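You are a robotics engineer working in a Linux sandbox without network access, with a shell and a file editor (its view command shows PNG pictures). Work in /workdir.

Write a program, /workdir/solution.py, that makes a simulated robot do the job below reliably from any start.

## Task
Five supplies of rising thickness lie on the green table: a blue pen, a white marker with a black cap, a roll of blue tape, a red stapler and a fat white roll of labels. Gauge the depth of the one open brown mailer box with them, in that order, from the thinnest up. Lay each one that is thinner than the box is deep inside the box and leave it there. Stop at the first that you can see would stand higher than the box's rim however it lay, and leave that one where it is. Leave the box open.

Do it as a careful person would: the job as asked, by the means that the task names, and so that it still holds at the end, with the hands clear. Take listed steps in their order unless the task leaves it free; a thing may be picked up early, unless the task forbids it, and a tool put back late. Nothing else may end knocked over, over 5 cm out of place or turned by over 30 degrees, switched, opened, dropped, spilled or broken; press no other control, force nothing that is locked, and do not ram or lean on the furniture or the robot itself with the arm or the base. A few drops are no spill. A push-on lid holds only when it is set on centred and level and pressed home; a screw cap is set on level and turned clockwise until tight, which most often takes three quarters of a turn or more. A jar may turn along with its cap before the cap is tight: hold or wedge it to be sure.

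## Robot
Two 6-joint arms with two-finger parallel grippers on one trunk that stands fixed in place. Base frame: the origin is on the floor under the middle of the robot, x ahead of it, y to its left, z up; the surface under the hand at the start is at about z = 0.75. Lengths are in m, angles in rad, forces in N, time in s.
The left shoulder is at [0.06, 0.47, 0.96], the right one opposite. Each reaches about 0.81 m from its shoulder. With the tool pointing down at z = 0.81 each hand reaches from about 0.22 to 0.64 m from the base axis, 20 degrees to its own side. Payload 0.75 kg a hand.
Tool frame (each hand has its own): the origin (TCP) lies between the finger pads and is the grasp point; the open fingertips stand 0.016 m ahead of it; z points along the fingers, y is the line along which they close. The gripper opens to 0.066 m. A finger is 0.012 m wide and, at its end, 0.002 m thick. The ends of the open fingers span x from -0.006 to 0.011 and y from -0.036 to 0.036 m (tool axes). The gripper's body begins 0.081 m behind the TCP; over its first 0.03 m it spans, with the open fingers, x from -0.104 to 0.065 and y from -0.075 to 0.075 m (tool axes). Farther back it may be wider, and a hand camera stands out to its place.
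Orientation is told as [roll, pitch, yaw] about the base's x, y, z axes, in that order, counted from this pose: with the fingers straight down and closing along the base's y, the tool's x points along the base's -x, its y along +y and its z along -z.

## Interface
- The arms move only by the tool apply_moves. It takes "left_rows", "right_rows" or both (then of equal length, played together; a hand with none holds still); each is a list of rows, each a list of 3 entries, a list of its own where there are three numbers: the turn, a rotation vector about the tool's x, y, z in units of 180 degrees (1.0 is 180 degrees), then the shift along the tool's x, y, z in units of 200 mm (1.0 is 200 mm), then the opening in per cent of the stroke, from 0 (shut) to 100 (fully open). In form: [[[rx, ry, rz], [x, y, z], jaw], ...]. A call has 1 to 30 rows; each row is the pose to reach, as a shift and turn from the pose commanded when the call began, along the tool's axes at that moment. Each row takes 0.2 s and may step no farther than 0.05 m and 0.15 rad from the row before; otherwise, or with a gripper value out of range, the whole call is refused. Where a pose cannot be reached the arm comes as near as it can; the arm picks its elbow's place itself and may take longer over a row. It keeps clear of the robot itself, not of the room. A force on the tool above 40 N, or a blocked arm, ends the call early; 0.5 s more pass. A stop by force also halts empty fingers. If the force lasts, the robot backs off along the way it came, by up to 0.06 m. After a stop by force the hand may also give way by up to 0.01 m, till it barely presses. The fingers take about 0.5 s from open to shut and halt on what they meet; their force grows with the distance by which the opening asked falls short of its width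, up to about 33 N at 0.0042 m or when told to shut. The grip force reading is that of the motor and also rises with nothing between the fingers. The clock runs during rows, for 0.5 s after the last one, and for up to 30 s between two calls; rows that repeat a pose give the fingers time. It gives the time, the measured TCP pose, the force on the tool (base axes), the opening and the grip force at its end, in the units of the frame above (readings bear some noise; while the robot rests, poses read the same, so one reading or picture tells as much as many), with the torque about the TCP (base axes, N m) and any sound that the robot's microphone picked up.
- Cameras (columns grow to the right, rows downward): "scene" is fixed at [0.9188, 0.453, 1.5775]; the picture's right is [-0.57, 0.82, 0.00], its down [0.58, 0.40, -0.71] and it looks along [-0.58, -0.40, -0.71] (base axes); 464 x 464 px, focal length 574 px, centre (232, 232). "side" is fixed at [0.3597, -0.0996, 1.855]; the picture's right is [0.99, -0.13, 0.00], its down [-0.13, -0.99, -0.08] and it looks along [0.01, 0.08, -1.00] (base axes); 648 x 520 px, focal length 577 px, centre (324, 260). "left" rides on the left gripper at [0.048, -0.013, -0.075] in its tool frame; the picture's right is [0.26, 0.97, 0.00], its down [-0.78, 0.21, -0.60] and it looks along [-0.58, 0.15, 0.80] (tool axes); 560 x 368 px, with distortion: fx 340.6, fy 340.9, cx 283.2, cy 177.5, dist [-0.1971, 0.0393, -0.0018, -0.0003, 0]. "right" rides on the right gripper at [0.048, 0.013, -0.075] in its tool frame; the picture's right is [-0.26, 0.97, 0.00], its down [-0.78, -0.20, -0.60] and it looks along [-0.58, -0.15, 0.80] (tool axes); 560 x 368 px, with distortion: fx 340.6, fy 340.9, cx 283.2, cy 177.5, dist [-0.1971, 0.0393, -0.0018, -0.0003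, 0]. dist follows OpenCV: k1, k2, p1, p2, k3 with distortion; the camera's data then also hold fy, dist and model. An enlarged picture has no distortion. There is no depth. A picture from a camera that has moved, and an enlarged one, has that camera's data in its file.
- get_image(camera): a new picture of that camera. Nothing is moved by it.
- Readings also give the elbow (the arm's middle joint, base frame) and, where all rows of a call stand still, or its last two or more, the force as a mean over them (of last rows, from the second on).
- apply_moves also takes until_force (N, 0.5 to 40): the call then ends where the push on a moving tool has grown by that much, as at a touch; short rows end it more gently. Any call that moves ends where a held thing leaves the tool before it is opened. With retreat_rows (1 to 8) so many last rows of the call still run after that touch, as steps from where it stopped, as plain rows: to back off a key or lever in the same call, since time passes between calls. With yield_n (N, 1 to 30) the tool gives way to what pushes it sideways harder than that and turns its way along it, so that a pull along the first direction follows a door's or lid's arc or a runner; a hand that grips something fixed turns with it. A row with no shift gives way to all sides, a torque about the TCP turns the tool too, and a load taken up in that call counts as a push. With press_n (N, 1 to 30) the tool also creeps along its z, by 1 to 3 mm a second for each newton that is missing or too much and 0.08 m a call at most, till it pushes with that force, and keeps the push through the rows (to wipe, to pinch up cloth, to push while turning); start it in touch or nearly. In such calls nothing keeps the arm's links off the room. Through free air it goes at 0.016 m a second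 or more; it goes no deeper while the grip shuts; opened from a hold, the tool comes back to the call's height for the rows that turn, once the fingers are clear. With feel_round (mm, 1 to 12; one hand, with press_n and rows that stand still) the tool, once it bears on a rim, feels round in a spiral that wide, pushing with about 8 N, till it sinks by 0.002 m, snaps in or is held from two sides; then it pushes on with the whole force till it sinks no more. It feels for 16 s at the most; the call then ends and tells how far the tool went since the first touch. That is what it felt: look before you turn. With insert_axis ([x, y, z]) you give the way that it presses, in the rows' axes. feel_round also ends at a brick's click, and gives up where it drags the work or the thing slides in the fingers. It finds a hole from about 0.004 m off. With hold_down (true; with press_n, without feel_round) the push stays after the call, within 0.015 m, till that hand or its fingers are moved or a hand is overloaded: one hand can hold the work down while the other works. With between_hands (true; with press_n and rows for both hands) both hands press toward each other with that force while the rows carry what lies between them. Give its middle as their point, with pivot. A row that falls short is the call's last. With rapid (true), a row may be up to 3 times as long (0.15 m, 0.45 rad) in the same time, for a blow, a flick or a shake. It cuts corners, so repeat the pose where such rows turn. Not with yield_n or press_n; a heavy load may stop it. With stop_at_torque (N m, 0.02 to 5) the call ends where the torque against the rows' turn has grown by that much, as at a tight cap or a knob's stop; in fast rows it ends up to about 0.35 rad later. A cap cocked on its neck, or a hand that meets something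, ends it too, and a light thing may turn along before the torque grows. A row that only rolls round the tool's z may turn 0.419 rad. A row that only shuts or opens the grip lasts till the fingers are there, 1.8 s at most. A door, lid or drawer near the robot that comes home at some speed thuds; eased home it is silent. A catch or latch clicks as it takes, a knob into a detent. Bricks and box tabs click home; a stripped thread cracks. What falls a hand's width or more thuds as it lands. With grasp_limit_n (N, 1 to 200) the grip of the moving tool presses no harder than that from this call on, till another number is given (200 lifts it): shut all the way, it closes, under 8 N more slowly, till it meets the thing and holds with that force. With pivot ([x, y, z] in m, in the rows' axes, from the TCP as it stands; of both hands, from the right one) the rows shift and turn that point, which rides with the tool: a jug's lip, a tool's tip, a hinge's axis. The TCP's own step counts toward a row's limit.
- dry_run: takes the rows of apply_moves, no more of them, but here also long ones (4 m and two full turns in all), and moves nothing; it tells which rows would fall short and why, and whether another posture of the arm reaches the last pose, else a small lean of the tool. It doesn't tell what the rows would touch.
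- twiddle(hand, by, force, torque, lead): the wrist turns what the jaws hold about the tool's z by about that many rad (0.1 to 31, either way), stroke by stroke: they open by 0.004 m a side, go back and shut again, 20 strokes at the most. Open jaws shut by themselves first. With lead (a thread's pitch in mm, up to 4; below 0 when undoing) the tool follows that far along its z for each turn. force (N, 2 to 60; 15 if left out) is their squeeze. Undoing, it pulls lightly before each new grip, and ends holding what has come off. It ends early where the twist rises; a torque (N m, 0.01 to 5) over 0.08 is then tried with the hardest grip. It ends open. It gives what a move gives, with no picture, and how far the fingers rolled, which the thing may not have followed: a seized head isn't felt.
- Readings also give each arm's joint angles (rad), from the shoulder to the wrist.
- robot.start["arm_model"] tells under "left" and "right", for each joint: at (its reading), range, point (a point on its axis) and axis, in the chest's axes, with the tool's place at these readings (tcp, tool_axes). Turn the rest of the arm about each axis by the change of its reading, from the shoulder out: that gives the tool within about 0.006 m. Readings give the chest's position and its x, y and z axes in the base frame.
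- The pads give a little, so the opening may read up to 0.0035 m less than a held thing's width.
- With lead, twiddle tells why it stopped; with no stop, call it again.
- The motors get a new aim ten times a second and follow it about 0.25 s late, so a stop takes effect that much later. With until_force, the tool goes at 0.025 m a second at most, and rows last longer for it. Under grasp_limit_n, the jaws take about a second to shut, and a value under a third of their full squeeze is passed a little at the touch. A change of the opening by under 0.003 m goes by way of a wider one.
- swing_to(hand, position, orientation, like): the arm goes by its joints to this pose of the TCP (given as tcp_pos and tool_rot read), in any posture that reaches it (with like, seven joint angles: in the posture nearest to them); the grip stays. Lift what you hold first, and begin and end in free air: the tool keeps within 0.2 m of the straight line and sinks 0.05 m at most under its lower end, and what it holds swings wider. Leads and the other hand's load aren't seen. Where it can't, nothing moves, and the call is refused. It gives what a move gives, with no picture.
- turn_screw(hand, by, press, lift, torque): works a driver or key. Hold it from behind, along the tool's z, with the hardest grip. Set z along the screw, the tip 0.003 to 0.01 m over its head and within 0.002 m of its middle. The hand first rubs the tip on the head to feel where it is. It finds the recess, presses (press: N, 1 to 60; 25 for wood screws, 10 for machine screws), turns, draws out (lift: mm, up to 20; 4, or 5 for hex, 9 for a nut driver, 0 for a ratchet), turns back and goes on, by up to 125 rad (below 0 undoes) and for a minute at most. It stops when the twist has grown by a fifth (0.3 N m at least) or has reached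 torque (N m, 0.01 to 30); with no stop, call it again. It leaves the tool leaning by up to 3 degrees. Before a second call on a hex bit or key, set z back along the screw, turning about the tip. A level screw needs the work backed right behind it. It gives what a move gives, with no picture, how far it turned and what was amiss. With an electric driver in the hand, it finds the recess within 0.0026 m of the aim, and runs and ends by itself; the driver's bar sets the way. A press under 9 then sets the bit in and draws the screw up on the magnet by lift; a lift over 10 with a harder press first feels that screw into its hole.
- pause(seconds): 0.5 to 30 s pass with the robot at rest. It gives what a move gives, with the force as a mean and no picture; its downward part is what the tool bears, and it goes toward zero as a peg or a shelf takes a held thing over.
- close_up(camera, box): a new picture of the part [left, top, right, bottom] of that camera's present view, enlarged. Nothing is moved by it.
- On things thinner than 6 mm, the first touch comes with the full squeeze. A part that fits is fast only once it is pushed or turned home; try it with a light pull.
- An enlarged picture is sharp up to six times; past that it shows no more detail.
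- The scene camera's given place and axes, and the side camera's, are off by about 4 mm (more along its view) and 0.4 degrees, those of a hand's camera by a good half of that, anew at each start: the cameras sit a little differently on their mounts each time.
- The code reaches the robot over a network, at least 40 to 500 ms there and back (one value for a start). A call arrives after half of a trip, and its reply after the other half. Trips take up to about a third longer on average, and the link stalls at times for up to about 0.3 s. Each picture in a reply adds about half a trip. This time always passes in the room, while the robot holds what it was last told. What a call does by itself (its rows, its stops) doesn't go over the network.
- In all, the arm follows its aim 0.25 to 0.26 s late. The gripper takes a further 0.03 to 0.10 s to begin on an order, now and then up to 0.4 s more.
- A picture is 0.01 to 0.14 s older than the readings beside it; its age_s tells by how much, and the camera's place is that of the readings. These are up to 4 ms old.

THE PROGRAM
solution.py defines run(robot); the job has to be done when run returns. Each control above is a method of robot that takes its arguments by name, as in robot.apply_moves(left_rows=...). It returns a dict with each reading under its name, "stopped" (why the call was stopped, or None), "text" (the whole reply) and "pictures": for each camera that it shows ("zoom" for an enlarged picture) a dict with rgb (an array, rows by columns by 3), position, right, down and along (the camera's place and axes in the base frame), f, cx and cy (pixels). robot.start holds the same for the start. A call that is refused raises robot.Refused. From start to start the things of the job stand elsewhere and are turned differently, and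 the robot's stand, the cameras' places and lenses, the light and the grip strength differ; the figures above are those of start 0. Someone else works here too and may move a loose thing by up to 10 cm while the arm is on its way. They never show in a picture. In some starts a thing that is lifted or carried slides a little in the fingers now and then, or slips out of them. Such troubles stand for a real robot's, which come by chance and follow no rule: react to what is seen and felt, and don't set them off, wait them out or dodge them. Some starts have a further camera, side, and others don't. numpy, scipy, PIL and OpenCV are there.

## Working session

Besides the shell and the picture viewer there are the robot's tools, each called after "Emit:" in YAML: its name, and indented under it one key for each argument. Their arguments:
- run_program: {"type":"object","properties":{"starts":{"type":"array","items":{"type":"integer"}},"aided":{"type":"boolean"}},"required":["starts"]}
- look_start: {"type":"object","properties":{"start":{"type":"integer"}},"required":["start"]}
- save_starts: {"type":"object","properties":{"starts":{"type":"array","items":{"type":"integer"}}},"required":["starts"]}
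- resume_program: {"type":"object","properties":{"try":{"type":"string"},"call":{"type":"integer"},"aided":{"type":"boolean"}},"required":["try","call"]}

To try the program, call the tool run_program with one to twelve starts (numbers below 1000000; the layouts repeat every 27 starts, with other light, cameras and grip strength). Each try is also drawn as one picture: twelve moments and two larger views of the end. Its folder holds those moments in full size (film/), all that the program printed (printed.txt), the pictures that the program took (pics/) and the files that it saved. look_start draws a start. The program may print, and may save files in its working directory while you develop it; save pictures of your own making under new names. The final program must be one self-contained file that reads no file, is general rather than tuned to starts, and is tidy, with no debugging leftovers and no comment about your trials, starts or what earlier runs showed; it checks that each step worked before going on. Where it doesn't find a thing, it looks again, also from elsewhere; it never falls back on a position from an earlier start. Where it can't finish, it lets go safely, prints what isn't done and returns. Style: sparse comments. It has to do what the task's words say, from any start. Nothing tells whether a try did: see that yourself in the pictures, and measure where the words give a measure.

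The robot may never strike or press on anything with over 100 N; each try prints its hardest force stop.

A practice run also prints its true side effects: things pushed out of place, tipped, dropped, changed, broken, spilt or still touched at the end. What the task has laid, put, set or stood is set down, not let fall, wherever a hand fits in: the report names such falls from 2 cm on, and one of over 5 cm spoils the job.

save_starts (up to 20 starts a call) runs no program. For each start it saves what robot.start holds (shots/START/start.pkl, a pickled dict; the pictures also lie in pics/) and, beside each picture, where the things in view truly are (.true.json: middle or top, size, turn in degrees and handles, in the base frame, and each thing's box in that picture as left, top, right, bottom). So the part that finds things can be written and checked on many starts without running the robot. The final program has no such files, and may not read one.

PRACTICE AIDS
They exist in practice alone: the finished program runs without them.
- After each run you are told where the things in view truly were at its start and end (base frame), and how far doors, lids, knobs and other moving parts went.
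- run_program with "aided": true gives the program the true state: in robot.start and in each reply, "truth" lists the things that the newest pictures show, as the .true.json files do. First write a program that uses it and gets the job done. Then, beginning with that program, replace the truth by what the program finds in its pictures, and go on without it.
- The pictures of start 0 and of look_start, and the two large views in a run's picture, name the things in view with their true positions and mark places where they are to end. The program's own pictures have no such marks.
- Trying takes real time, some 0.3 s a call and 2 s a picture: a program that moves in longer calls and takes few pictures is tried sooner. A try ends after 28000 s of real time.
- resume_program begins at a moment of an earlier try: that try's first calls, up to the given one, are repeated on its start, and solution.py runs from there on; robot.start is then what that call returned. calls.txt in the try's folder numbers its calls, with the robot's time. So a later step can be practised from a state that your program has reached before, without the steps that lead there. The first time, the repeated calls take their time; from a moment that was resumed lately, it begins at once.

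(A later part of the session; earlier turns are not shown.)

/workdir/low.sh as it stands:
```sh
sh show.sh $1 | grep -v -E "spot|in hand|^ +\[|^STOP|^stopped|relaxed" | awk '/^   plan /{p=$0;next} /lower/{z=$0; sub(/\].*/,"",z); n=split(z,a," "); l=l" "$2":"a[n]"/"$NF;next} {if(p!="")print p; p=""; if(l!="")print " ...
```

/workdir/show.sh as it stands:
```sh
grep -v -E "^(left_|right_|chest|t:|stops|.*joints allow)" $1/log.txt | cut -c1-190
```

Emit:
run_program:
  starts: [20,17,2,3,9,25]
  aided: true

```text
start 20: the program ran to its end; ended at 286 s after 133 calls; force stops 0; side effects: none; picture: runs/032_start20/film.png
truly, at the start (base frame, m): pen middle [0.307, 0.162, 0.755], turned -68.0 degrees; mailer box top [0.65, 0.023, 0.753], turned 100.0 degrees; marker pen middle [0.243, -0.106, 0.759], turned -71.0 degrees; masking tape middle [0.368, 0.458, 0.762], turned -24.0 degrees; stapler middle [0.368, -0.229, 0.766], turned 137.0 degrees; dust flap middle [0.447, 0.156, 0.981], turned to 0.0 degrees (shut 0.0, open 60.0); mailer box lid middle [0.446, -0.014, 0.97], turned to 112.2 degrees (shut 0.0, open 112.0); front flap middle [0.379, -0.027, 1.148], turned to 90.0 degrees (shut 0.0, open 90.0); dust flap middle [0.508, -0.173, 0.981], turned to 0.0 degrees (shut 0.0, open 60.0); stapler arm middle [0.367, -0.228, 0.791], turned to -0.0 degrees (shut 0.0, open 9.0); label roll middle [0.32, -0.358, 0.803], turned -90.0 degrees; mailer box middle [0.649, 0.023, 0.792], turned 100.0 degrees; bagged navy top middle [0.617, 0.477, 0.782], turned -88.0 degrees
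truly, at the end (base frame, m): pen middle [0.307, 0.162, 0.755], turned -68.0 degrees; mailer box top [0.65, 0.023, 0.753], turned 100.0 degrees; marker pen middle [0.243, -0.106, 0.759], turned -71.0 degrees; masking tape middle [0.368, 0.458, 0.762], turned -24.0 degrees; stapler middle [0.647, 0.081, 0.769], turned 114.0 degrees; label roll middle [0.32, -0.358, 0.803], turned -90.0 degrees; dust flap middle [0.447, 0.156, 0.981], turned to 1.2 degrees (shut 0.0, open 60.0); front flap middle [0.379, -0.027, 1.148], turned to 90.2 degrees (shut 0.0, open 90.0); mailer box lid middle [0.446, -0.015, 0.97], turned to 112.2 degrees (shut 0.0, open 112.0)
truly, parts that move: dust flap turns from 0 (shut) to 60 (open) degrees: 0 at the start, 0 to 1.2 on the way, 1.2 at the end; mailer box lid turns from 0 (shut) to 112 (open) degrees: 112.2 at the start, 112 to 112.2 on the way, 112.2 at the end; front flap turns from 0 (shut) to 90 (open) degrees: 90 at the start, 90 to 90.2 on the way, 90.2 at the end; dust flap turns from 0 (shut) to 60 (open) degrees: 0 at the start, 0 to 1.2 on the way, 1.2 at the end; stapler arm turns from 0 (shut) to 9 (open) degrees: -0 at the start, -0 to 6.2 on the way, -0 at the end; dust flap turns from 0 (shut) to 60 (open) degrees: 0 at the start, 0 to 1.2 on the way, 1.2 at the end; mailer box lid turns from 0 (shut) to 112 (open) degrees: 112.2 at the start, 112.1 to 112.2 on the way, 112.1 at the end; front flap turns from 0 (shut) to 90 (open) degrees: 0 at the start, 0 to 0 on the way, 0 at the end
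The stapler has swung in the fingers: gripping it anew.
Done.

start 17: the program ran to its end; ended at 456 s after 222 calls; force stops 0; side effects: none; picture: runs/032_start17/film.png
truly, at the start (base frame, m): pen middle [0.383, 0.106, 0.755], turned -101.0 degrees; mailer box top [0.648, 0.047, 0.753], turned 89.0 degrees; marker pen middle [0.225, -0.128, 0.759], turned -115.0 degrees; masking tape middle [0.341, 0.32, 0.762], turned -142.0 degrees; stapler middle [0.341, -0.263, 0.766], turned 124.0 degrees; front flap middle [0.373, 0.05, 1.148], turned to 89.2 degrees (shut 0.0, open 90.0); dust flap middle [0.474, 0.216, 0.981], turned to 0.2 degrees (shut 0.0, open 60.0); mailer box lid middle [0.44, 0.05, 0.97], turned to 112.2 degrees (shut 0.0, open 112.0); dust flap middle [0.47, -0.118, 0.981], turned to 0.2 degrees (shut 0.0, open 60.0); stapler arm middle [0.34, -0.262, 0.791], turned to -0.0 degrees (shut 0.0, open 9.0)
truly, at the end (base frame, m): pen middle [0.383, 0.106, 0.755], turned -101.0 degrees; mailer box top [0.648, 0.047, 0.753], turned 89.0 degrees; marker pen middle [0.225, -0.128, 0.759], turned -115.0 degrees; masking tape middle [0.341, 0.32, 0.762], turned -142.0 degrees; stapler middle [0.661, 0.084, 0.769], turned 109.0 degrees; front flap middle [0.372, 0.05, 1.148], turned to 89.1 degrees (shut 0.0, open 90.0); label roll middle [0.315, -0.45, 0.803], turned -90.0 degrees; mailer box lid middle [0.44, 0.049, 0.97], turned to 112.4 degrees (shut 0.0, open 112.0); dust flap middle [0.474, 0.217, 0.981], turned to 1.2 degrees (shut 0.0, open 60.0); dust flap middle [0.47, -0.119, 0.981], turned to 1.2 degrees (shut 0.0, open 60.0)
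truly, parts that move: front flap turns from 0 (shut) to 90 (open) degrees: 89.2 at the start, 89 to 89.2 on the way, 89.1 at the end; dust flap turns from 0 (shut) to 60 (open) degrees: 0.2 at the start, 0.2 to 1.2 on the way, 1.2 at the end; mailer box lid turns from 0 (shut) to 112 (open) degrees: 112.2 at the start, 112.2 to 112.5 on the way, 112.4 at the end; dust flap turns from 0 (shut) to 60 (open) degrees: 0.2 at the start, 0.2 to 1.2 on the way, 1.2 at the end; stapler arm turns from 0 (shut) to 9 (open) degrees: -0 at the start, -0 to 6.8 on the way, -0 at the end; front flap turns from 0 (shut) to 90 (open) degrees: 89 at the start, 89 to 89 on the way, 89 at the end; front flap turns from 0 (shut) to 90 (open) degrees: 0 at the start, 0 to 0 on the way, 0 at the end; front flap turns from 0 (shut) to 90 (open) degrees: 0 at the start, 0 to 0 on the way, 0 at the end
Trying again: the stapler was gripped at the wrong place.
Trying again: the stapler was gripped at the wrong place.
Trying again: the stapler was gripped at the wrong place.
The stapler has swung in the fingers: gripping it anew.
Done.

start 2: the program ran to its end; ended at 197 s after 93 calls; force stops 0; side effects: none; picture: runs/032_start2/film.png
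truly, at the start (base frame, m): pen middle [0.287, 0.113, 0.755], turned 132.0 degrees; mailer box top [0.647, 0.04, 0.753], turned -177.0 degrees; marker pen middle [0.378, -0.029, 0.759], turned 71.0 degrees; masking tape middle [0.345, 0.346, 0.762], turned 124.0 degrees; stapler middle [0.362, -0.303, 0.766], turned 165.0 degrees; dust flap middle [0.489, -0.144, 0.981], turned to 0.0 degrees (shut 0.0, open 60.0); stapler arm middle [0.361, -0.303, 0.791], turned to -0.0 degrees (shut 0.0, open 9.0); mailer box lid middle [0.657, -0.167, 0.97], turned to 112.2 degrees (shut 0.0, open 112.0); front flap middle [0.661, -0.235, 1.148], turned to 90.0 degrees (shut 0.0, open 90.0); label roll middle [0.273, -0.45, 0.803], turned -90.0 degrees
truly, at the end (base frame, m): pen middle [0.287, 0.113, 0.755], turned 132.0 degrees; mailer box top [0.641, 0.044, 0.753], turned -177.0 degrees; marker pen middle [0.378, -0.029, 0.759], turned 71.0 degrees; masking tape middle [0.345, 0.346, 0.762], turned 124.0 degrees; stapler middle [0.626, 0.06, 0.769], turned 148.0 degrees; label roll middle [0.273, -0.45, 0.803], turned -90.0 degrees; dust flap middle [0.485, -0.151, 0.979], turned to 0.4 degrees (shut 0.0, open 60.0)
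truly, parts that move: dust flap turns from 0 (shut) to 60 (open) degrees: 0 at the start, 0 to 0.4 on the way, 0.4 at the end; stapler arm turns from 0 (shut) to 9 (open) degrees: -0 at the start, -0 to 0.1 on the way, -0 at the end; mailer box lid turns from 0 (shut) to 112 (open) degrees: 112.2 at the start, 112.2 to 116.1 on the way, 116.1 at the end; front flap turns from 0 (shut) to 90 (open) degrees: 90 at the start, 0 to 90 on the way, 0 at the end; dust flap turns from 0 (shut) to 60 (open) degrees: 0 at the start, 0 to 0 on the way, 0 at the end; dust flap turns from 0 (shut) to 60 (open) degrees: 0 at the start, 0 to 0 on the way, 0 at the end; front flap turns from 0 (shut) to 90 (open) degrees: 0 at the start, 0 to 0 on the way, 0 at the end; front flap turns from 0 (shut) to 90 (open) degrees: 90 at the start, 90 to 90 on the way, 90 at the end
Trying again: the fingers did not get the stapler.
Done.

start 3: the program ran to its end; ended at 137 s after 52 calls; force stops 0; side effects: none; picture: runs/032_start3/film.png
truly, at the start (base frame, m): pen middle [0.329, 0.115, 0.755], turned -45.0 degrees; mailer box top [0.67, -0.006, 0.753], turned 89.0 degrees; marker pen middle [0.408, -0.096, 0.759], turned 179.0 degrees; masking tape middle [0.37, 0.3, 0.762], turned 114.0 degrees; stapler middle [0.304, -0.224, 0.766], turned -15.0 degrees; mailer box lid middle [0.463, -0.001, 0.97], turned to 112.2 degrees (shut 0.0, open 112.0); front flap middle [0.395, 0.0, 1.148], turned to 90.0 degrees (shut 0.0, open 90.0); dust flap middle [0.491, -0.169, 0.981], turned to 0.0 degrees (shut 0.0, open 60.0); stapler arm middle [0.305, -0.224, 0.791], turned to -0.0 degrees (shut 0.0, open 9.0); dust flap middle [0.498, 0.165, 0.981], turned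 to 0.0 degrees (shut 0.0, open 60.0); label roll middle [0.37, -0.369, 0.803], turned -90.0 degrees; mailer box middle [0.669, -0.006, 0.792], turned 89.0 degrees
truly, at the end (base frame, m): pen middle [0.329, 0.115, 0.755], turned -45.0 degrees; mailer box top [0.67, -0.004, 0.753], turned 89.0 degrees; marker pen middle [0.408, -0.096, 0.759], turned 179.0 degrees; masking tape middle [0.37, 0.3, 0.762], turned 114.0 degrees; stapler middle [0.715, -0.01, 0.769], turned 50.0 degrees; label roll middle [0.37, -0.369, 0.803], turned -90.0 degrees; front flap middle [0.391, 0.001, 1.147], turned to 90.1 degrees (shut 0.0, open 90.0); dust flap middle [0.49, -0.168, 0.981], turned to 0.5 degrees (shut 0.0, open 60.0); dust flap middle [0.496, 0.167, 0.981], turned to 0.5 degrees (shut 0.0, open 60.0); mailer box lid middle [0.461, 0.0, 0.97], turned to 112.8 degrees (shut 0.0, open 112.0)
truly, parts that move: mailer box lid turns from 0 (shut) to 112 (open) degrees: 112.2 at the start, 112.2 to 112.8 on the way, 112.8 at the end; front flap turns from 0 (shut) to 90 (open) degrees: 90 at the start, 0 to 90.1 on the way, 90.1 at the end; dust flap turns from 0 (shut) to 60 (open) degrees: 0 at the start, 0 to 0.1 on the way, 0.1 at the end; stapler arm turns from 0 (shut) to 9 (open) degrees: -0 at the start, -0 to 0.8 on the way, -0 at the end; dust flap turns from 0 (shut) to 60 (open) degrees: 0 at the start, 0 to 0.4 on the way, 0.4 at the end; dust flap turns from 0 (shut) to 60 (open) degrees: 0 at the start, 0 to 0 on the way, 0 at the end; front flap turns from 0 (shut) to 90 (open) degrees: 90 at the start, 90 to 90 on the way, 90 at the end; front flap turns from 0 (shut) to 90 (open) degrees: 0 at the start, 0 to 0 on the way, 0 at the end
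Trying again: the stapler met something before it was down.
Done.

start 9: the program ran to its end; ended at 248 s after 142 calls; force stops 1, the hardest at 40 N; side effects: none; picture: runs/032_start9/film.png
truly, at the start (base frame, m): pen middle [0.313, 0.076, 0.755], turned 15.0 degrees; mailer box top [0.685, -0.004, 0.753], turned 95.0 degrees; marker pen middle [0.406, -0.085, 0.759], turned 168.0 degrees; masking tape middle [0.297, 0.353, 0.762], turned -91.0 degrees; stapler middle [0.247, -0.288, 0.766], turned -47.0 degrees; front flap middle [0.4, -0.031, 1.144], turned to 87.2 degrees (shut 0.0, open 90.0); dust flap middle [0.489, 0.146, 0.98], turned to 0.0 degrees (shut 0.0, open 60.0); dust flap middle [0.52, -0.187, 0.98], turned to 0.2 degrees (shut 0.0, open 60.0); mailer box lid middle [0.473, -0.024, 0.968], turned to 114.4 degrees (shut 0.0, open 112.0); stapler arm middle [0.248, -0.289, 0.791], turned to -0.0 degrees (shut 0.0, open 9.0); label roll middle [0.353, -0.45, 0.803], turned -90.0 degrees
truly, at the end (base frame, m): pen middle [0.313, 0.076, 0.755], turned 15.0 degrees; mailer box top [0.682, -0.011, 0.753], turned 96.0 degrees; marker pen middle [0.406, -0.085, 0.759], turned 168.0 degrees; masking tape middle [0.297, 0.353, 0.762], turned -91.0 degrees; stapler middle [0.667, 0.042, 0.769], turned -54.0 degrees; dust flap middle [0.489, 0.139, 0.981], turned to 3.3 degrees (shut 0.0, open 60.0); label roll middle [0.353, -0.45, 0.803], turned -90.0 degrees; front flap middle [0.407, -0.039, 1.148], turned to 87.7 degrees (shut 0.0, open 90.0)
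truly, parts that move: front flap turns from 0 (shut) to 90 (open) degrees: 87.2 at the start, 87.2 to 87.7 on the way, 87.7 at the end; dust flap turns from 0 (shut) to 60 (open) degrees: 0 at the start, 0 to 0 on the way, 0 at the end; dust flap turns from 0 (shut) to 60 (open) degrees: 0.2 at the start, 0.2 to 0.2 on the way, 0.2 at the end; mailer box lid turns from 0 (shut) to 112 (open) degrees: 114.4 at the start, 112.6 to 114.4 on the way, 112.6 at the end; stapler arm turns from 0 (shut) to 9 (open) degrees: -0 at the start, -0 to 5.4 on the way, -0 at the end; dust flap turns from 0 (shut) to 60 (open) degrees: 0 at the start, 0 to 3.3 on the way, 3.3 at the end; mailer box lid turns from 0 (shut) to 112 (open) degrees: 114.4 at the start, 113.5 to 114.4 on the way, 113.5 at the end; front flap turns from 0 (shut) to 90 (open) degrees: 0 at the start, 0 to 0 on the way, 0 at the end
Trying again: the right arm halted (stopped in row 10 (right hand): the held thing left the tool; the commanded pose is now the measured one).
Trying again: the stapler was gripped at the wrong place.
Trying again: the stapler met something before it was down.
Trying again: the stapler met something before it was down.
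Trying again: the stapler met something before it was down.
Done.

start 25: the program ran to its end; ended at 390 s after 165 calls; force stops 4, the hardest at 40 N; side effects: none; picture: runs/032_start25/film.png
truly, at the start (base frame, m): pen middle [0.352, 0.035, 0.755], turned -11.0 degrees; mailer box top [0.633, -0.034, 0.753], turned 101.0 degrees; marker pen middle [0.23, -0.057, 0.759], turned -79.0 degrees; masking tape middle [0.398, 0.296, 0.762], turned 122.0 degrees; stapler middle [0.326, -0.363, 0.766], turned 31.0 degrees; dust flap middle [0.429, 0.097, 0.981], turned to 0.0 degrees (shut 0.0, open 60.0); front flap middle [0.363, -0.087, 1.148], turned to 90.0 degrees (shut 0.0, open 90.0); mailer box lid middle [0.429, -0.074, 0.97], turned to 112.2 degrees (shut 0.0, open 112.0); dust flap middle [0.493, -0.232, 0.981], turned to 0.0 degrees (shut 0.0, open 60.0); mailer box middle [0.632, -0.034, 0.792], turned 101.0 degrees; bagged navy top middle [0.617, 0.427, 0.782], turned -88.0 degrees; stapler arm middle [0.327, -0.362, 0.791], turned to -0.0 degrees (shut 0.0, open 9.0)
truly, at the end (base frame, m): pen middle [0.352, 0.035, 0.755], turned -11.0 degrees; mailer box top [0.633, -0.034, 0.753], turned 101.0 degrees; marker pen middle [0.23, -0.057, 0.759], turned -79.0 degrees; masking tape middle [0.398, 0.296, 0.762], turned 122.0 degrees; stapler middle [0.614, 0.01, 0.769], turned 113.0 degrees; front flap middle [0.363, -0.087, 1.148], turned to 90.0 degrees (shut 0.0, open 90.0); dust flap middle [0.429, 0.097, 0.981], turned to 0.0 degrees (shut 0.0, open 60.0); mailer box lid middle [0.429, -0.074, 0.97], turned to 112.2 degrees (shut 0.0, open 112.0); label roll middle [0.32, -0.488, 0.803], turned -90.0 degrees
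truly, parts that move: dust flap turns from 0 (shut) to 60 (open) degrees: 0 at the start, 0 to 0 on the way, 0 at the end; front flap turns from 0 (shut) to 90 (open) degrees: 90 at the start, 90 to 90 on the way, 90 at the end; mailer box lid turns from 0 (shut) to 112 (open) degrees: 112.2 at the start, 112.2 to 112.2 on the way, 112.2 at the end; dust flap turns from 0 (shut) to 60 (open) degrees: 0 at the start, 0 to 0 on the way, 0 at the end; stapler arm turns from 0 (shut) to 9 (open) degrees: -0 at the start, -0 to 3.5 on the way, -0 at the end; dust flap turns from 0 (shut) to 60 (open) degrees: 0 at the start, 0 to 0 on the way, 0 at the end; front flap turns from 0 (shut) to 90 (open) degrees: 0 at the start, 0 to 0 on the way, 0 at the end; front flap turns from 0 (shut) to 90 (open) degrees: 0 at the start, 0 to 0 on the way, 0 at the end
Trying again: the fingers did not get the stapler.
The stapler has swung in the fingers: gripping it anew.
Done.
```

```bash
cd /workdir; for s in 17 2 25 9; do echo == $s; sh show.sh runs/032_start$s | grep -E "follow|width|in hand|Trying|relay|^  swing|spot stapler|TEXT|release" | awk '/relay/{r=$0;next} /follow/{if(r)print r; r=""} {print}' | grep -B6 -E "wrong place|did not get" | cut -c1-140 | head -24; done; echo; sh low.sh runs/032_start9 | tail -30 | grep -E "swing|lower|release|lay at"| cut -c1-140;  sh low.sh runs/032_start3 | tail -18 | grep -E "swing|lower|release|lay at"| cut -c1-140
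```

```text
== 17
  spot stapler [ 0.336 -0.261  2.17   0.75 ] 1.08 | err [-5.  2.] 0 tilt 0 z [0.75, 0.782]
   relay stapler [-0.226  0.    -0.606 -0.642 -0.001 -0.324  0.    -0.    -0.057  0.089  1.357  0.     0.   ] 0.16
  follow stapler [  7.3 -12.3   3.9   5.4] 0.51 0.56 | err [  2. -10.] 4 tilt 0 z [0.75, 0.782]
  width 0.0373 short -1.1
   in hand [-21.69   6.45  -0.32   0.    -0.  ] [ 0.12  0.27  0.3   0.29  0.22  0.29  0.18  0.22  0.18 -0.04 -0.04 -0.05 -0.12 -0.12 -0.1 ]
Trying again: the stapler was gripped at the wrong place.
--
  before release 0.0373 | err [-5.  7.] 3 tilt 1 z [0.75, 0.784]
  follow stapler [ 1.7 -2.2 -2.5  2.9] 0.37 0.59 | err [-3.  5.] 1 tilt 0 z [0.75, 0.782]
  spot stapler [ 0.321 -0.05   5.016  0.75 ] 1.29 | err [-4.  0.] -178 tilt 0 z [0.75, 0.782]
  follow stapler [  8.8 -15.6   4.1   9.9] 0.47 0.63 | err [  5. -15.] -174 tilt 0 z [0.75, 0.782]
  width 0.0308 short -4.3
   in hand [-37.37  -4.29   1.7   -0.01   0.01] [ 0.19  0.27  0.3   0.29  0.18  0.11  0.07  0.04  0.02  0.02  0.01 -0.06 -0.06 -0.06 -0.09]
Trying again: the stapler was gripped at the wrong place.
  spot stapler [ 0.314 -0.049  4.986  0.75 ] 1.21 | err [-4.  2.] -178 tilt 0 z [0.75, 0.782]
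  follow stapler [  7.2 -15.9   3.8  10.8] 0.55 0.63 | err [  3. -13.] -175 tilt 0 z [0.75, 0.782]
  width 0.0316 short -3.2
   in hand [-31.36  -3.68  -0.57  -0.     0.01] [ 0.3   0.22  0.31  0.26  0.18  0.18  0.18  0.12  0.12  0.03  0.04 -0.   -0.03 -0.01 -0.08]
Trying again: the stapler was gripped at the wrong place.
== 2
  spot stapler [ 0.358 -0.303  9.157  0.75 ] 0.86 | err [-4.  0.] -0 tilt 0 z [0.75, 0.782]
   relay stapler [-0.73   0.    -0.782 -0.797 -0.003 -0.344  0.     0.    -0.068 -0.006 -1.559  0.     0.   ] 0.19
  follow stapler [16.1 -0.9  0.   2.5] 0.58 0.61 | err [12. -1.] -0 tilt 0 z [0.75, 0.782]
  width 0.0 short -0.9
Trying again: the fingers did not get the stapler.
== 25
  spot stapler [ 0.32  -0.361  0.543  0.75 ] 0.86 | err [-6.  2.] 0 tilt 0 z [0.75, 0.782]
   relay stapler [-0.076  0.    -0.64   0.495 -0.003 -0.122  0.    -0.049 -0.092  0.098  0.589  0.     0.   ] 2.21
  follow stapler [ 8.3 -5.4  2.2  3.2] 0.47 0.57 | err [ 2. -3.] 2 tilt 0 z [0.75, 0.782]
  width 0.0 short -2.2
Trying again: the fingers did not get the stapler.
== 9
  before release 0.0373 | err [-13. -11.] 5 tilt 0 z [0.75, 0.782]
  follow stapler [11.7  9.1 -0.   4.4] 0.62 0.67 | err [-2. -1.] 5 tilt 0 z [0.75, 0.782]
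  spot stapler [ 0.293 -0.016  3.824  0.75 ] 1.37 | err [-10.  -9.] 0 tilt 0 z [0.75, 0.782]
  follow stapler [-0.  -7.5  1.9  9.2] 0.46 0.56 | err [-10. -16.] 2 tilt 0 z [0.75, 0.782]
  width 0.0307 short -2.6
   in hand [-20.45  -1.6   -2.77   0.01   0.  ] [ 0.21  0.26  0.3   0.26  0.38  0.33  0.37  0.27  0.12 -0.06 -0.07 -0.07 -0.1  -0.07 -0.1 ]
Trying again: the stapler was gripped at the wrong place.

   unswing 0.75 True -0.014995950329117477
   lower 14:16.8/4.8 11:16.7/6.6 8:16.7/9.4
  lay at [0.702 0.042 2.124 0.753 sink 0.036
  swing 0.0 0 planned slope 0.57 | err [12. -3. -175 tilt 51 z [0.752, 0.889
   lower 14:16.7/6.9 11:16.6/8.2 8:16.4/9.5
  lay at [0.701 0.041 2.138 0.753 sink 0.036
  swing 0.0 0 planned slope 0.57 | err [11. -3. -173 tilt 50 z [0.752, 0.889
   lower 14:16.3/6.5 11:16.3/6.6 8:16.2/10.0
  lay at [0.679 0.046 2.241 0.753 sink 0.032
  swing 0.0 0 planned slope 0.49 | err [-12.   2. -169 tilt 51 z [0.753, 0.89
   lower 14:9.3/1.5 11:8.3/1.3 8:7.8/2.4 5:7.7/3.8
  before release 0.0316 | err [15. -4. -178 tilt 36 z [0.751, 0.867
  swing -0.4 0 planned slope 0.54 | err [ 9. -1. -176 tilt 68 z [0.831, 0.985
   unswing 1 True -0.01635170212201774
   unswing 0.75 True -0.01100177034921944
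   lower 14:15.9/5.7 11:15.9/5.9 8:15.4/7.4
  lay at [ 0.703 -0.06  -2.353  0.753 sink 0.034
  swing -0.0 0 planned slope 0.54 | err [ 18. -10. 178 tilt 59 z [0.751, 0.899
   lower 14:15.2/3.3 11:14.9/4.9 8:14.8/7.5
  before release 0.0316 | err [18. -8. 179 tilt 59 z [0.751, 0.898
```

```bash
cd /workdir; cat t_rel.py; for r in 024 025 026 027 028; do python t_rel.py $r; done 2>&1 | cut -c1-150 | head -50; echo; for k in "spot stapler" "follow stapler"; do grep -h "$k" runs/02[4-8]*/log.txt | grep "tilt [0-3] z .0.75," | sed 's/.*err \[.*\] \(-*[0-9]*\) tilt.*/\1/' | awk '{n++; if ($1>90||$1<-90) f++} END {print n, f}'; done
```

```text
import glob,re,sys
H={'pen':.005,'marker':.009,'tape':.0125,'stapler':.016}
rows=[]
for d in sorted(sum([glob.glob(f'runs/{a}*/log.txt') for a in sys.argv[1:]],[])):
    name=None; z=0
    for l in open(d):
        if l.startswith('====='): name=l.split()[1]
        m=re.search(r'lay at \[(.*)\] sink (\S+)',l)
        if m: z=float(m[1].split()[-1]); sink=float(m[2])
        m=re.search(r'before release.*z \[(\S+), (\S+)\]',l)
        if m and z>0.751:
            a,b=float(m[1]),float(m[2]); rows.append((round(1000*((a+b)/2-0.753-H[name])),round(1000*(a-0.753)),round(sink*1000),name,d[5:-8]))
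rows.sort(reverse=True)
print('drop gap planned')
for r in rows:
    if r[0]>=17: print(*r,end=' | ')
import numpy as np
print(len(rows), 'gap mean/sd/max',np.mean([r[1] for r in rows]),np.std([r[1] for r in rows]),max(r[1] for r in rows))
drop gap planned
56 22 26 stapler 024_start9 | 47 6 37 pen 024_start9 | 45 11 36 marker 024_start47 | 41 3 37 tape 024_start36 | 41 3 37 pen 024_start47 | 41 -1 36 mar
drop gap planned
28 1 17 tape 025_start35 | 27 15 13 pen 025_start29 | 27 11 14 stapler 025_start35 | 26 11 18 stapler 025_start32 | 25 6 9 tape 025_start32 | 24 3 18 
drop gap planned
37 -4 36 pen 026_start49 | 36 16 21 stapler 026_start49 | 28 10 16 pen 026_start46 | 26 9 15 marker 026_start45 | 23 9 14 tape 026_start49 | 21 6 14 m
drop gap planned
50 5 22 stapler 027_start74 | 49 2 29 tape 027_start55 | 48 10 37 pen 027_start79 | 45 15 29 stapler 027_start79 | 45 8 29 tape 027_start79 | 45 -2 29
drop gap planned
46 3 37 marker 028_start74 | 40 3 37 pen 028_start74 | 37 -4 33 tape 028_start74 | 32 6 14 stapler 028_start74 | 4 gap mean/sd/max 2.0 3.6742346141747

190 24
61 18
```

```bash
cd /workdir && ls && wc -l src/*.py && cat mk.sh && ls runs | tail -20
```

```text
a_things.py
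an1.py
an2.py
brief.sh
cal1.pkl
cal1.py
cal2.py
dev.py
e1.py
e2.py
e3.py
ed.py
feas.py
feas2.py
lib.py
low.sh
m1.py
m2.py
m3.py
m4.py
mk.sh
mont.py
ov.py
ov2.py
ov3.py
ov4.py
ov5.py
p1.py
p2.py
p3.py
pics
runs
shots
show.sh
solution.py
solution_014.py
solution_017.py
src
src_014
src_017
src_023
src_027
src_old
start0
t_box.py
t_dry.py
t_err.py
t_flip.py
t_fol.py
t_force.py
t_fric.py
t_gap.py
t_hard.py
t_hover.py
t_job.py
t_lift.py
t_line.py
t_mono.py
t_plan.py
t_rel.py
t_route.py
t_sil.py
t_sil2.py
t_slips.py
t_sw2.py
t_swing.py
t_things.py
t_tmp.py
tab.py
tab2.py
v
v_box.py
v_false.py
v_fol.py
v_hard.py
v_pics.py
v_pole.py
v_st.py
v_things.py
   141 src/a_kin.py
   332 src/b_world.py
   297 src/c_plan.py
   454 src/d_see.py
   251 src/e_arm.py
   325 src/f_job.py
    54 src/x_debug.py
    31 src/x_dry.py
    52 src/x_exp3.py
    36 src/x_fric.py
    73 src/x_job.py
    20 src/x_short.py
    21 src/x_swing.py
    17 src/x_truth.py
  2104 total
cat src/a_kin.py src/b_world.py src/c_plan.py src/d_see.py src/e_arm.py src/f_job.py > all.tmp
if [ "$1" = final ]; then grep -v -E '^\s*DEBUG\(' all.tmp > solution.py; else cat all.tmp src/x_debug.py > solution.py; fi
rm all.tmp; python -c "import solution"
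027_start77
027_start78
027_start79
027_start80
028_start74
029_start2
029_start20
029_start3
030_start17
030_start2
030_start20
031_start17
031_start2
031_start20
032_start17
032_start2
032_start20
032_start25
032_start3
032_start9
```

```bash
cd /workdir && cat src/f_job.py
```

```text
# ---------------------------------------------------------------- the job

ATTEMPTS, LOOKS, RECKLESS = 12, 40, 20
GRIPPED = {"pen": (0.006, 0.014), "marker": (0.012, 0.021), "tape": (0.012, 0.024), "stapler": (0.027, 0.043)}
SEARCH = World.CELLS[20:120:6, 40:281:6]


def state_of(pose):
    p, R = pose
    return np.array([p[0], p[1], math.atan2(R[1, 0], R[0, 0]), p[2]])


class Job:
    def __init__(self, robot):
        self.robot, self.rng, self.world = robot, np.random.default_rng(0), World()
        self.arms = {hand: Arm(robot, self.world, hand, self.rng) for hand in SIDE}
        self.planner = Planner(self.world, self.rng)
        self.gains = {camera: white_balance(p["rgb"]) for camera, p in robot.start["pictures"].items()}
        self.fixed = [camera for camera in TRUST if camera in self.gains]
        self.depth = self.box_score = None
        self.misses, self.hints, self.looks = [], [], LOOKS
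        self.carry = self.site = self.trying = None
        self.laid = set()

    def view(self, camera, reply=None):
        reply = reply or self.robot.get_image(camera=camera)
        return View(camera, reply["pictures"][camera], self.world.reading, self.gains[camera])

    def find_box(self, views, keep=False):
        """Tells whether the box has moved; with keep, an estimate that still fits stays as it is."""
        old = self.world.box
        fit = locate_box(views, self.rng, old)
        if old and fit[2] < 0.7 * self.box_score:
            fit = max(fit, locate_box(views, self.rng), key=lambda found: found[2])
        box, depth, score = fit
        moved = not old or norm(np.vstack(box.parts()) - np.vstack(old.parts())).max() > 0.025
        DEBUG("box", np.round(box.state[:2], 3), np.degrees(box.state[2:]).round(1), round(depth, 4), round(score, 2), moved, CHECK("box", box.state))
        if keep and (not moved or score < 0.6 * self.box_score):
            return False
        self.world.box, self.depth = box, self.depth or depth
        if not keep:
            self.box_score = score
        return moved

    def missed(self, name, x):
        """How often the hand has not found the thing there."""
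        return sum(norm(x[:2] - at[:2]) < 0.025 for other, at in self.misses if other == name)

    def belief(self, name, x):
        """What earlier looks say for or against the thing lying there."""
        value = -0.1 * self.missed(name, x) ** 2
        if name in self.world.things:
            value += 0.2 * math.exp(-(norm(x[:2] - self.world.things[name][0][:2]) / 0.04) ** 2)
        return value

    def spot(self, views, names):
        """Looks for these things, the unmistakable ones first; returns those that were seen."""
        seen = set()
        for name in ("tape", "stapler", "labels", "marker", "pen"):
            if name in names:
                x, evidence = identify(name, views, self.rng, self.world.box, lambda x: self.belief(name, x))
                DEBUG("  spot", name, x if x is None else np.round(x, 3), round(evidence, 2), CHECK(name, x))
                if evidence > (0.45 if name in SPAN else 0.2):
                    self.world.things[name] = flat_pose(*x[:3], FLOOR if self.world.box.inset(x[:3]) > 0 else TABLE)
                    seen.add(name)
                elif x is not None:
                    self.hints.append(x[:2])
            if name in seen or name not in names:
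                for view in views:
                    view.cover(outline(name, state_of(self.world.things[name])))
        return seen

    def withdraw(self):
        """Parks the arms, one that stands behind the lid last."""
        for arm in sorted(self.arms.values(), key=lambda arm: arm.way_back is not None):
            arm.park()

    def survey(self, wanted):
        """Finds the box and the things with the arms out of the way."""
        self.withdraw()
        views = [self.view(camera) for camera in self.fixed]
        self.find_box(views)
        unseen = 1 - np.max([view.sees(SEARCH + 0.01 * UP, self.world.box) for view in views], 0)
        self.hints = []
        seen = self.spot(views, ORDER)
        map_table(self.world, views)
        self.search({name for name in ORDER if name not in seen and (name in wanted or name not in self.world.things)},
                    unseen)

    def search(self, missing, unseen):
        """Looks with the hand cameras: first where there was a hint, then where the fixed cameras are blind."""
        interest = (0.3 + unseen) * (self.world.lookup(self.world.clutter, SEARCH) > 0) * ramp(SEARCH[..., 0], 1, 0.3)
        self.hints += [self.world.things[name][0][:2] for name in missing & set(self.world.things)]
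        fresh = 1
        for look in range(min(self.looks, 20)):
            if missing <= ({"labels"} if look > 3 else set()):
                break
            self.looks -= 1
            while self.hints:
                interest += 20 * np.exp(-(norm(SEARCH[..., :2] - self.hints.pop()) / 0.05) ** 2) * fresh
            target = SEARCH.reshape(-1, 3)[ndimage.gaussian_filter(interest, 2, mode="constant").argmax()]
            hand, p, R = self.planner.lookout(target)
            DEBUG("  search", missing, target, hand)
            self.arms[OTHER[hand]].park()
            self.arms[hand].jaw = STROKE
            self.arms[hand].go(p, R)
            view = self.view(hand)
            near = norm(SEARCH - target)
            fresh = fresh * (near > 0.08)
            interest *= 1 - np.maximum(view.sees(SEARCH, self.world.box) * (near < 0.2), near < 0.08) * 0.9
            missing -= self.spot([view], missing)
        if missing - {"labels"}:
            raise Missing("not found: " + ", ".join(sorted(missing - {"labels"})))

    def follow(self, name, arm, reach):
        """Corrects the thing's pose by the hand camera; tells whether it is there."""
        expected = state_of(self.world.things[name])
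        x, score, share = track(name, self.view(arm.hand), expected, reach, self.rng, self.world.box)
        DEBUG("  follow", name, np.round((x - expected) * (1000, 1000, 57.3, 1000), 1), round(score, 2), round(share, 2), CHECK(name, x))
        if score < np.clip(0.3 * share, 0.08, 0.18):
            return False
        self.world.things[name] = flat_pose(*x[:3], expected[3])
        return True

    def in_box(self, name):
        inset = self.world.box.inset(placed(thing_spheres(name), self.world.things[name]))
        return inset.min() > -0.025 and (name in self.laid or inset.mean() > -0.006)

    def effort(self, name):
        return self.planner.pick_cost(name, self.carry[None], self.world.things[name])[0]

    def approach(self, name, arm, height):
        """Hovers over the thing, aiming anew until the hand camera finds it there; returns the pose to grip it in."""
        carry, things = self.carry, self.world.things
        seen_at, bearable = things[name][0], self.effort(name) + 3
        p, R = pick_pose(name, carry, things[name])
        for _ in range(3):
            self.trying, heading = (p, R), things[name][1][:, 0]
            arm.go(arm.above(p, R, height), R)
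            if not self.follow(name, arm, 0.035) and not self.missed(name, seen_at):
                self.misses.append((name, seen_at))
                raise Change(f"the {name} is not where it was seen")
            if things[name][1][:, 0] @ heading < 0:
                turn_round(carry)
            p, R = pick_pose(name, carry, things[name])
            if norm(p - self.trying[0]) < 0.022:
                return p, R
            if self.effort(name) > bearable:
                break
        raise Trouble(f"the {name} cannot be gripped as planned")

    def pick(self, name):
        carry, seen_at = self.carry, self.world.things[name][0]
        arm, depth = self.arms[hand_of(carry)], SIZE[name][2] - tip_height(name, carry)
        if self.effort(name) > RECKLESS:
            raise Trouble(f"the {name} cannot be reached without a knock")
        self.arms[OTHER[arm.hand]].park()
        self.laid.discard(name)
        arm.jaw = OPEN[name]
        p, R = self.approach(name, arm, depth + 0.025)
        arm.line(arm.above(p, R, depth + 0.02), R)
        short = arm.lower(p, R, 0.009 if name == "pen" else 0.002)
        if short < 0.012:
            arm.grip(0)
        DEBUG("  width", arm.width, "short", round(short * 1000, 1))
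        low, high = GRIPPED[name]
        if not low < arm.width < high:
            self.misses.append((name, seen_at))
            raise Trouble(f"the fingers did not get the {name}")
        meant = invert(grip_pose(name, carry))
        held, off, _, score = in_hand(name, self.view(arm.hand), arm.pose, meant, self.rng, False)
        if score > 0.2 and abs(off) > 0.02:
            raise Trouble(f"the {name} was gripped at the wrong place")
        carry[RELAY], arm.load, arm.swing = 0, (name, held if score > 0.2 else meant), 0
        self.misses = []
        arm.rise(0.035)

    def committed(self, arm):
        """Whether the hand is over the box with a load that it can only take down from there."""
        return arm.laden(arm.q) and self.world.box.inset(arm.pose[0]) > 0

    def check_hold(self, name, arm):
        if arm.width < GRIPPED[name][0] - 0.002:
            arm.load = None
            raise Change(f"the {name} slipped out of the fingers")

    def bring(self, arm, p, R, boxed):
        """Brings a held thing over its place; where that is tight, the other hand keeps the lid from falling flat."""
        helper, hover = self.arms[OTHER[arm.hand]], arm.above(p, R, 0.1)
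        tight = arm.space().lid_gap(inverse(arm.hand, p, R)[0]) < 0.042
        if helper.way_back and not boxed:
            self.withdraw()
        elif boxed and tight and not helper.way_back and self.world.box.state[3] < OPEN_LID + 0.3:
            arm.go(hover, R, 0.04)
            stand = self.planner.backstop(helper.hand)
            if stand:
                with suppress(Trouble):
                    helper.prop(*stand)
        arm.go(hover, R)

    def lay(self, name, arm, insist=False):
        self.check_hold(name, arm)
        (p, R), pose, rest, _ = laying(name, self.carry, self.site)
        self.trying, boxed = (p, R), rest[0][2] > TABLE
        DEBUG("  lay at", np.round(state_of(rest), 3), "sink", round(float(laying(name, self.carry, self.site)[3]), 3))
        if not (boxed and self.committed(arm)):
            self.bring(arm, p, R, boxed)
        self.check_hold(name, arm)
        if not insist and self.find_box([self.view(camera) for camera in self.fixed], keep=True):
            raise Change("the box has moved")
        arm.swing = swing_of(name, self.view(arm.hand), arm.pose, arm.load[1], self.rng)
        DEBUG("  swing", round(arm.swing, 2), 0, "planned slope", round(self.carry[SLOPE], 2), CHECK(name, state_of(rest)))
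        arc = arm.arc(p, R, rest[0][2]) if arm.swing else None
        if arc is not None:
            arm.unswing(arc)
        elif boxed and abs(arm.swing) > SWUNG:
            print(f"The {name} has swung in the fingers: gripping it anew.")
            self.carry, self.site = self.planner.onto_table(name, self.planner.plans[name], self.carry)[0]
            return self.lay(name, arm)
        else:
            arm.go(arm.above(p, R, 0.03), R)
            arm.squeeze = LOOSE if arm.swing else FIRM
        arm.swing = 0
        # The box is light: fingers that bear on its floor as they open would drag it along.
        short = arm.lower(p + 0.004 * UP, R, 0, 0.004) if boxed else arm.lower(p, R, 0.004)
        self.check_hold(name, arm)
        balls = thing_spheres(name)
        on_others = (self.world.loose_distance(placed(balls, pose), (name,)) - balls[:, 3]).min() < 0.012
        if short > (0.035 if not boxed else 0.022 if on_others else 0.015) and not insist:
            raise Trouble(f"the {name} met something before it was down")
        DEBUG("  before release", arm.width, self.robot.get_image(camera=arm.hand) and CHECK(name, state_of(rest)))
        arm.load, self.world.things[name] = None, rest
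        if boxed:
            self.laid.add(name)
        else:
            self.planner.relays[name] += 1
        arm.grip(WIDTH[name] + LET_GO)
        arm.rise(SIZE[name][2] - tip_height(name, self.carry) + 0.012)
        return self.follow(name, arm, 0.035) and self.in_box(name)

    def holder(self):
        return next((arm for arm in self.arms.values() if arm.load), None)

    def recover(self):
        """Opens empty fingers and lifts a low hand clear."""
        for arm in self.arms.values():
            with suppress(Trouble):
                if arm.load:
                    self.check_hold(arm.load[0], arm)
            with suppress(Trouble):
                if not arm.load and arm.jaw == 0:
                    arm.grip(min(arm.width + 0.03, STROKE))
                if arm.pose[0][2] < RIM and not self.committed(arm):
                    arm.rise(min(RIM + 0.015 - arm.pose[0][2], 0.06))

    def stow(self, names):
        """Brings the first of these things into the box; tells whether it is seen lying there."""
        name, setbacks, regrips = names[0], 0, 0
        for _ in range(ATTEMPTS):
            try:
                arm, self.trying = self.holder(), None
                if arm:
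                    setbacks += 1
                    committed = self.committed(arm)
                    self.carry, self.site = (self.planner.replan(names, self.carry, committed)
                                             if setbacks % 3 or committed
                                             else self.planner.onto_table(name, held=self.carry)[0])
                else:
                    self.survey([name])
                    inside = self.in_box(name)
                    if inside and (name in self.laid or regrips == 2):
                        return True
                    carry, self.site = self.planner.plan(names)
                    self.carry, regrips = carry.copy(), regrips + inside
                    # What has fallen into the box is laid anew, if the hand can get at it there.
                    if inside and self.effort(name) > RECKLESS / 2:
                        return True
                    self.pick(name)
                if self.lay(name, self.holder()):
                    return True
            except Trouble as trouble:
                if isinstance(trouble, Missing) and not self.looks:
                    break
                print(f"Trying again: {trouble}.")
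                if self.trying and not isinstance(trouble, (Change, Halt)):
                    self.planner.failures.append(self.trying)
                self.recover()
        return False

    def work(self):
        """Returns what is not done."""
        self.find_box([self.view(camera, self.robot.start) for camera in self.gains])
        fitting = list(takewhile(lambda name: min(SIZE[name]) < self.depth and name in SPAN, ORDER))
        print(f"The box is {self.depth * 1000:.0f} mm deep: it takes the {', '.join(fitting)}.")
        for k in range(len(fitting)):
            DEBUG("=====", fitting[k])
            if not self.stow(fitting[k:]):
                return fitting[k:]
        self.survey([])
        return [name for name in fitting if not self.in_box(name)]

    def finish(self):
        """Sets down what is still held and takes the hands away."""
        for _ in range(4):
            try:
                arm = self.holder()
                if arm:
                    self.carry, self.site = self.planner.onto_table(arm.load[0], held=self.carry)[0]
                    self.lay(arm.load[0], arm, insist=True)
                return self.withdraw()
            except Trouble:
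                self.recover()


def run(robot):
    job = Job(robot)
    try:
        left_out = job.work()
        print("Not done: not in the box: " + ", ".join(left_out) if left_out else "Done.")
    except Trouble as trouble:
        print(f"Not done: {trouble}.")
    finally:
        job.finish()
```

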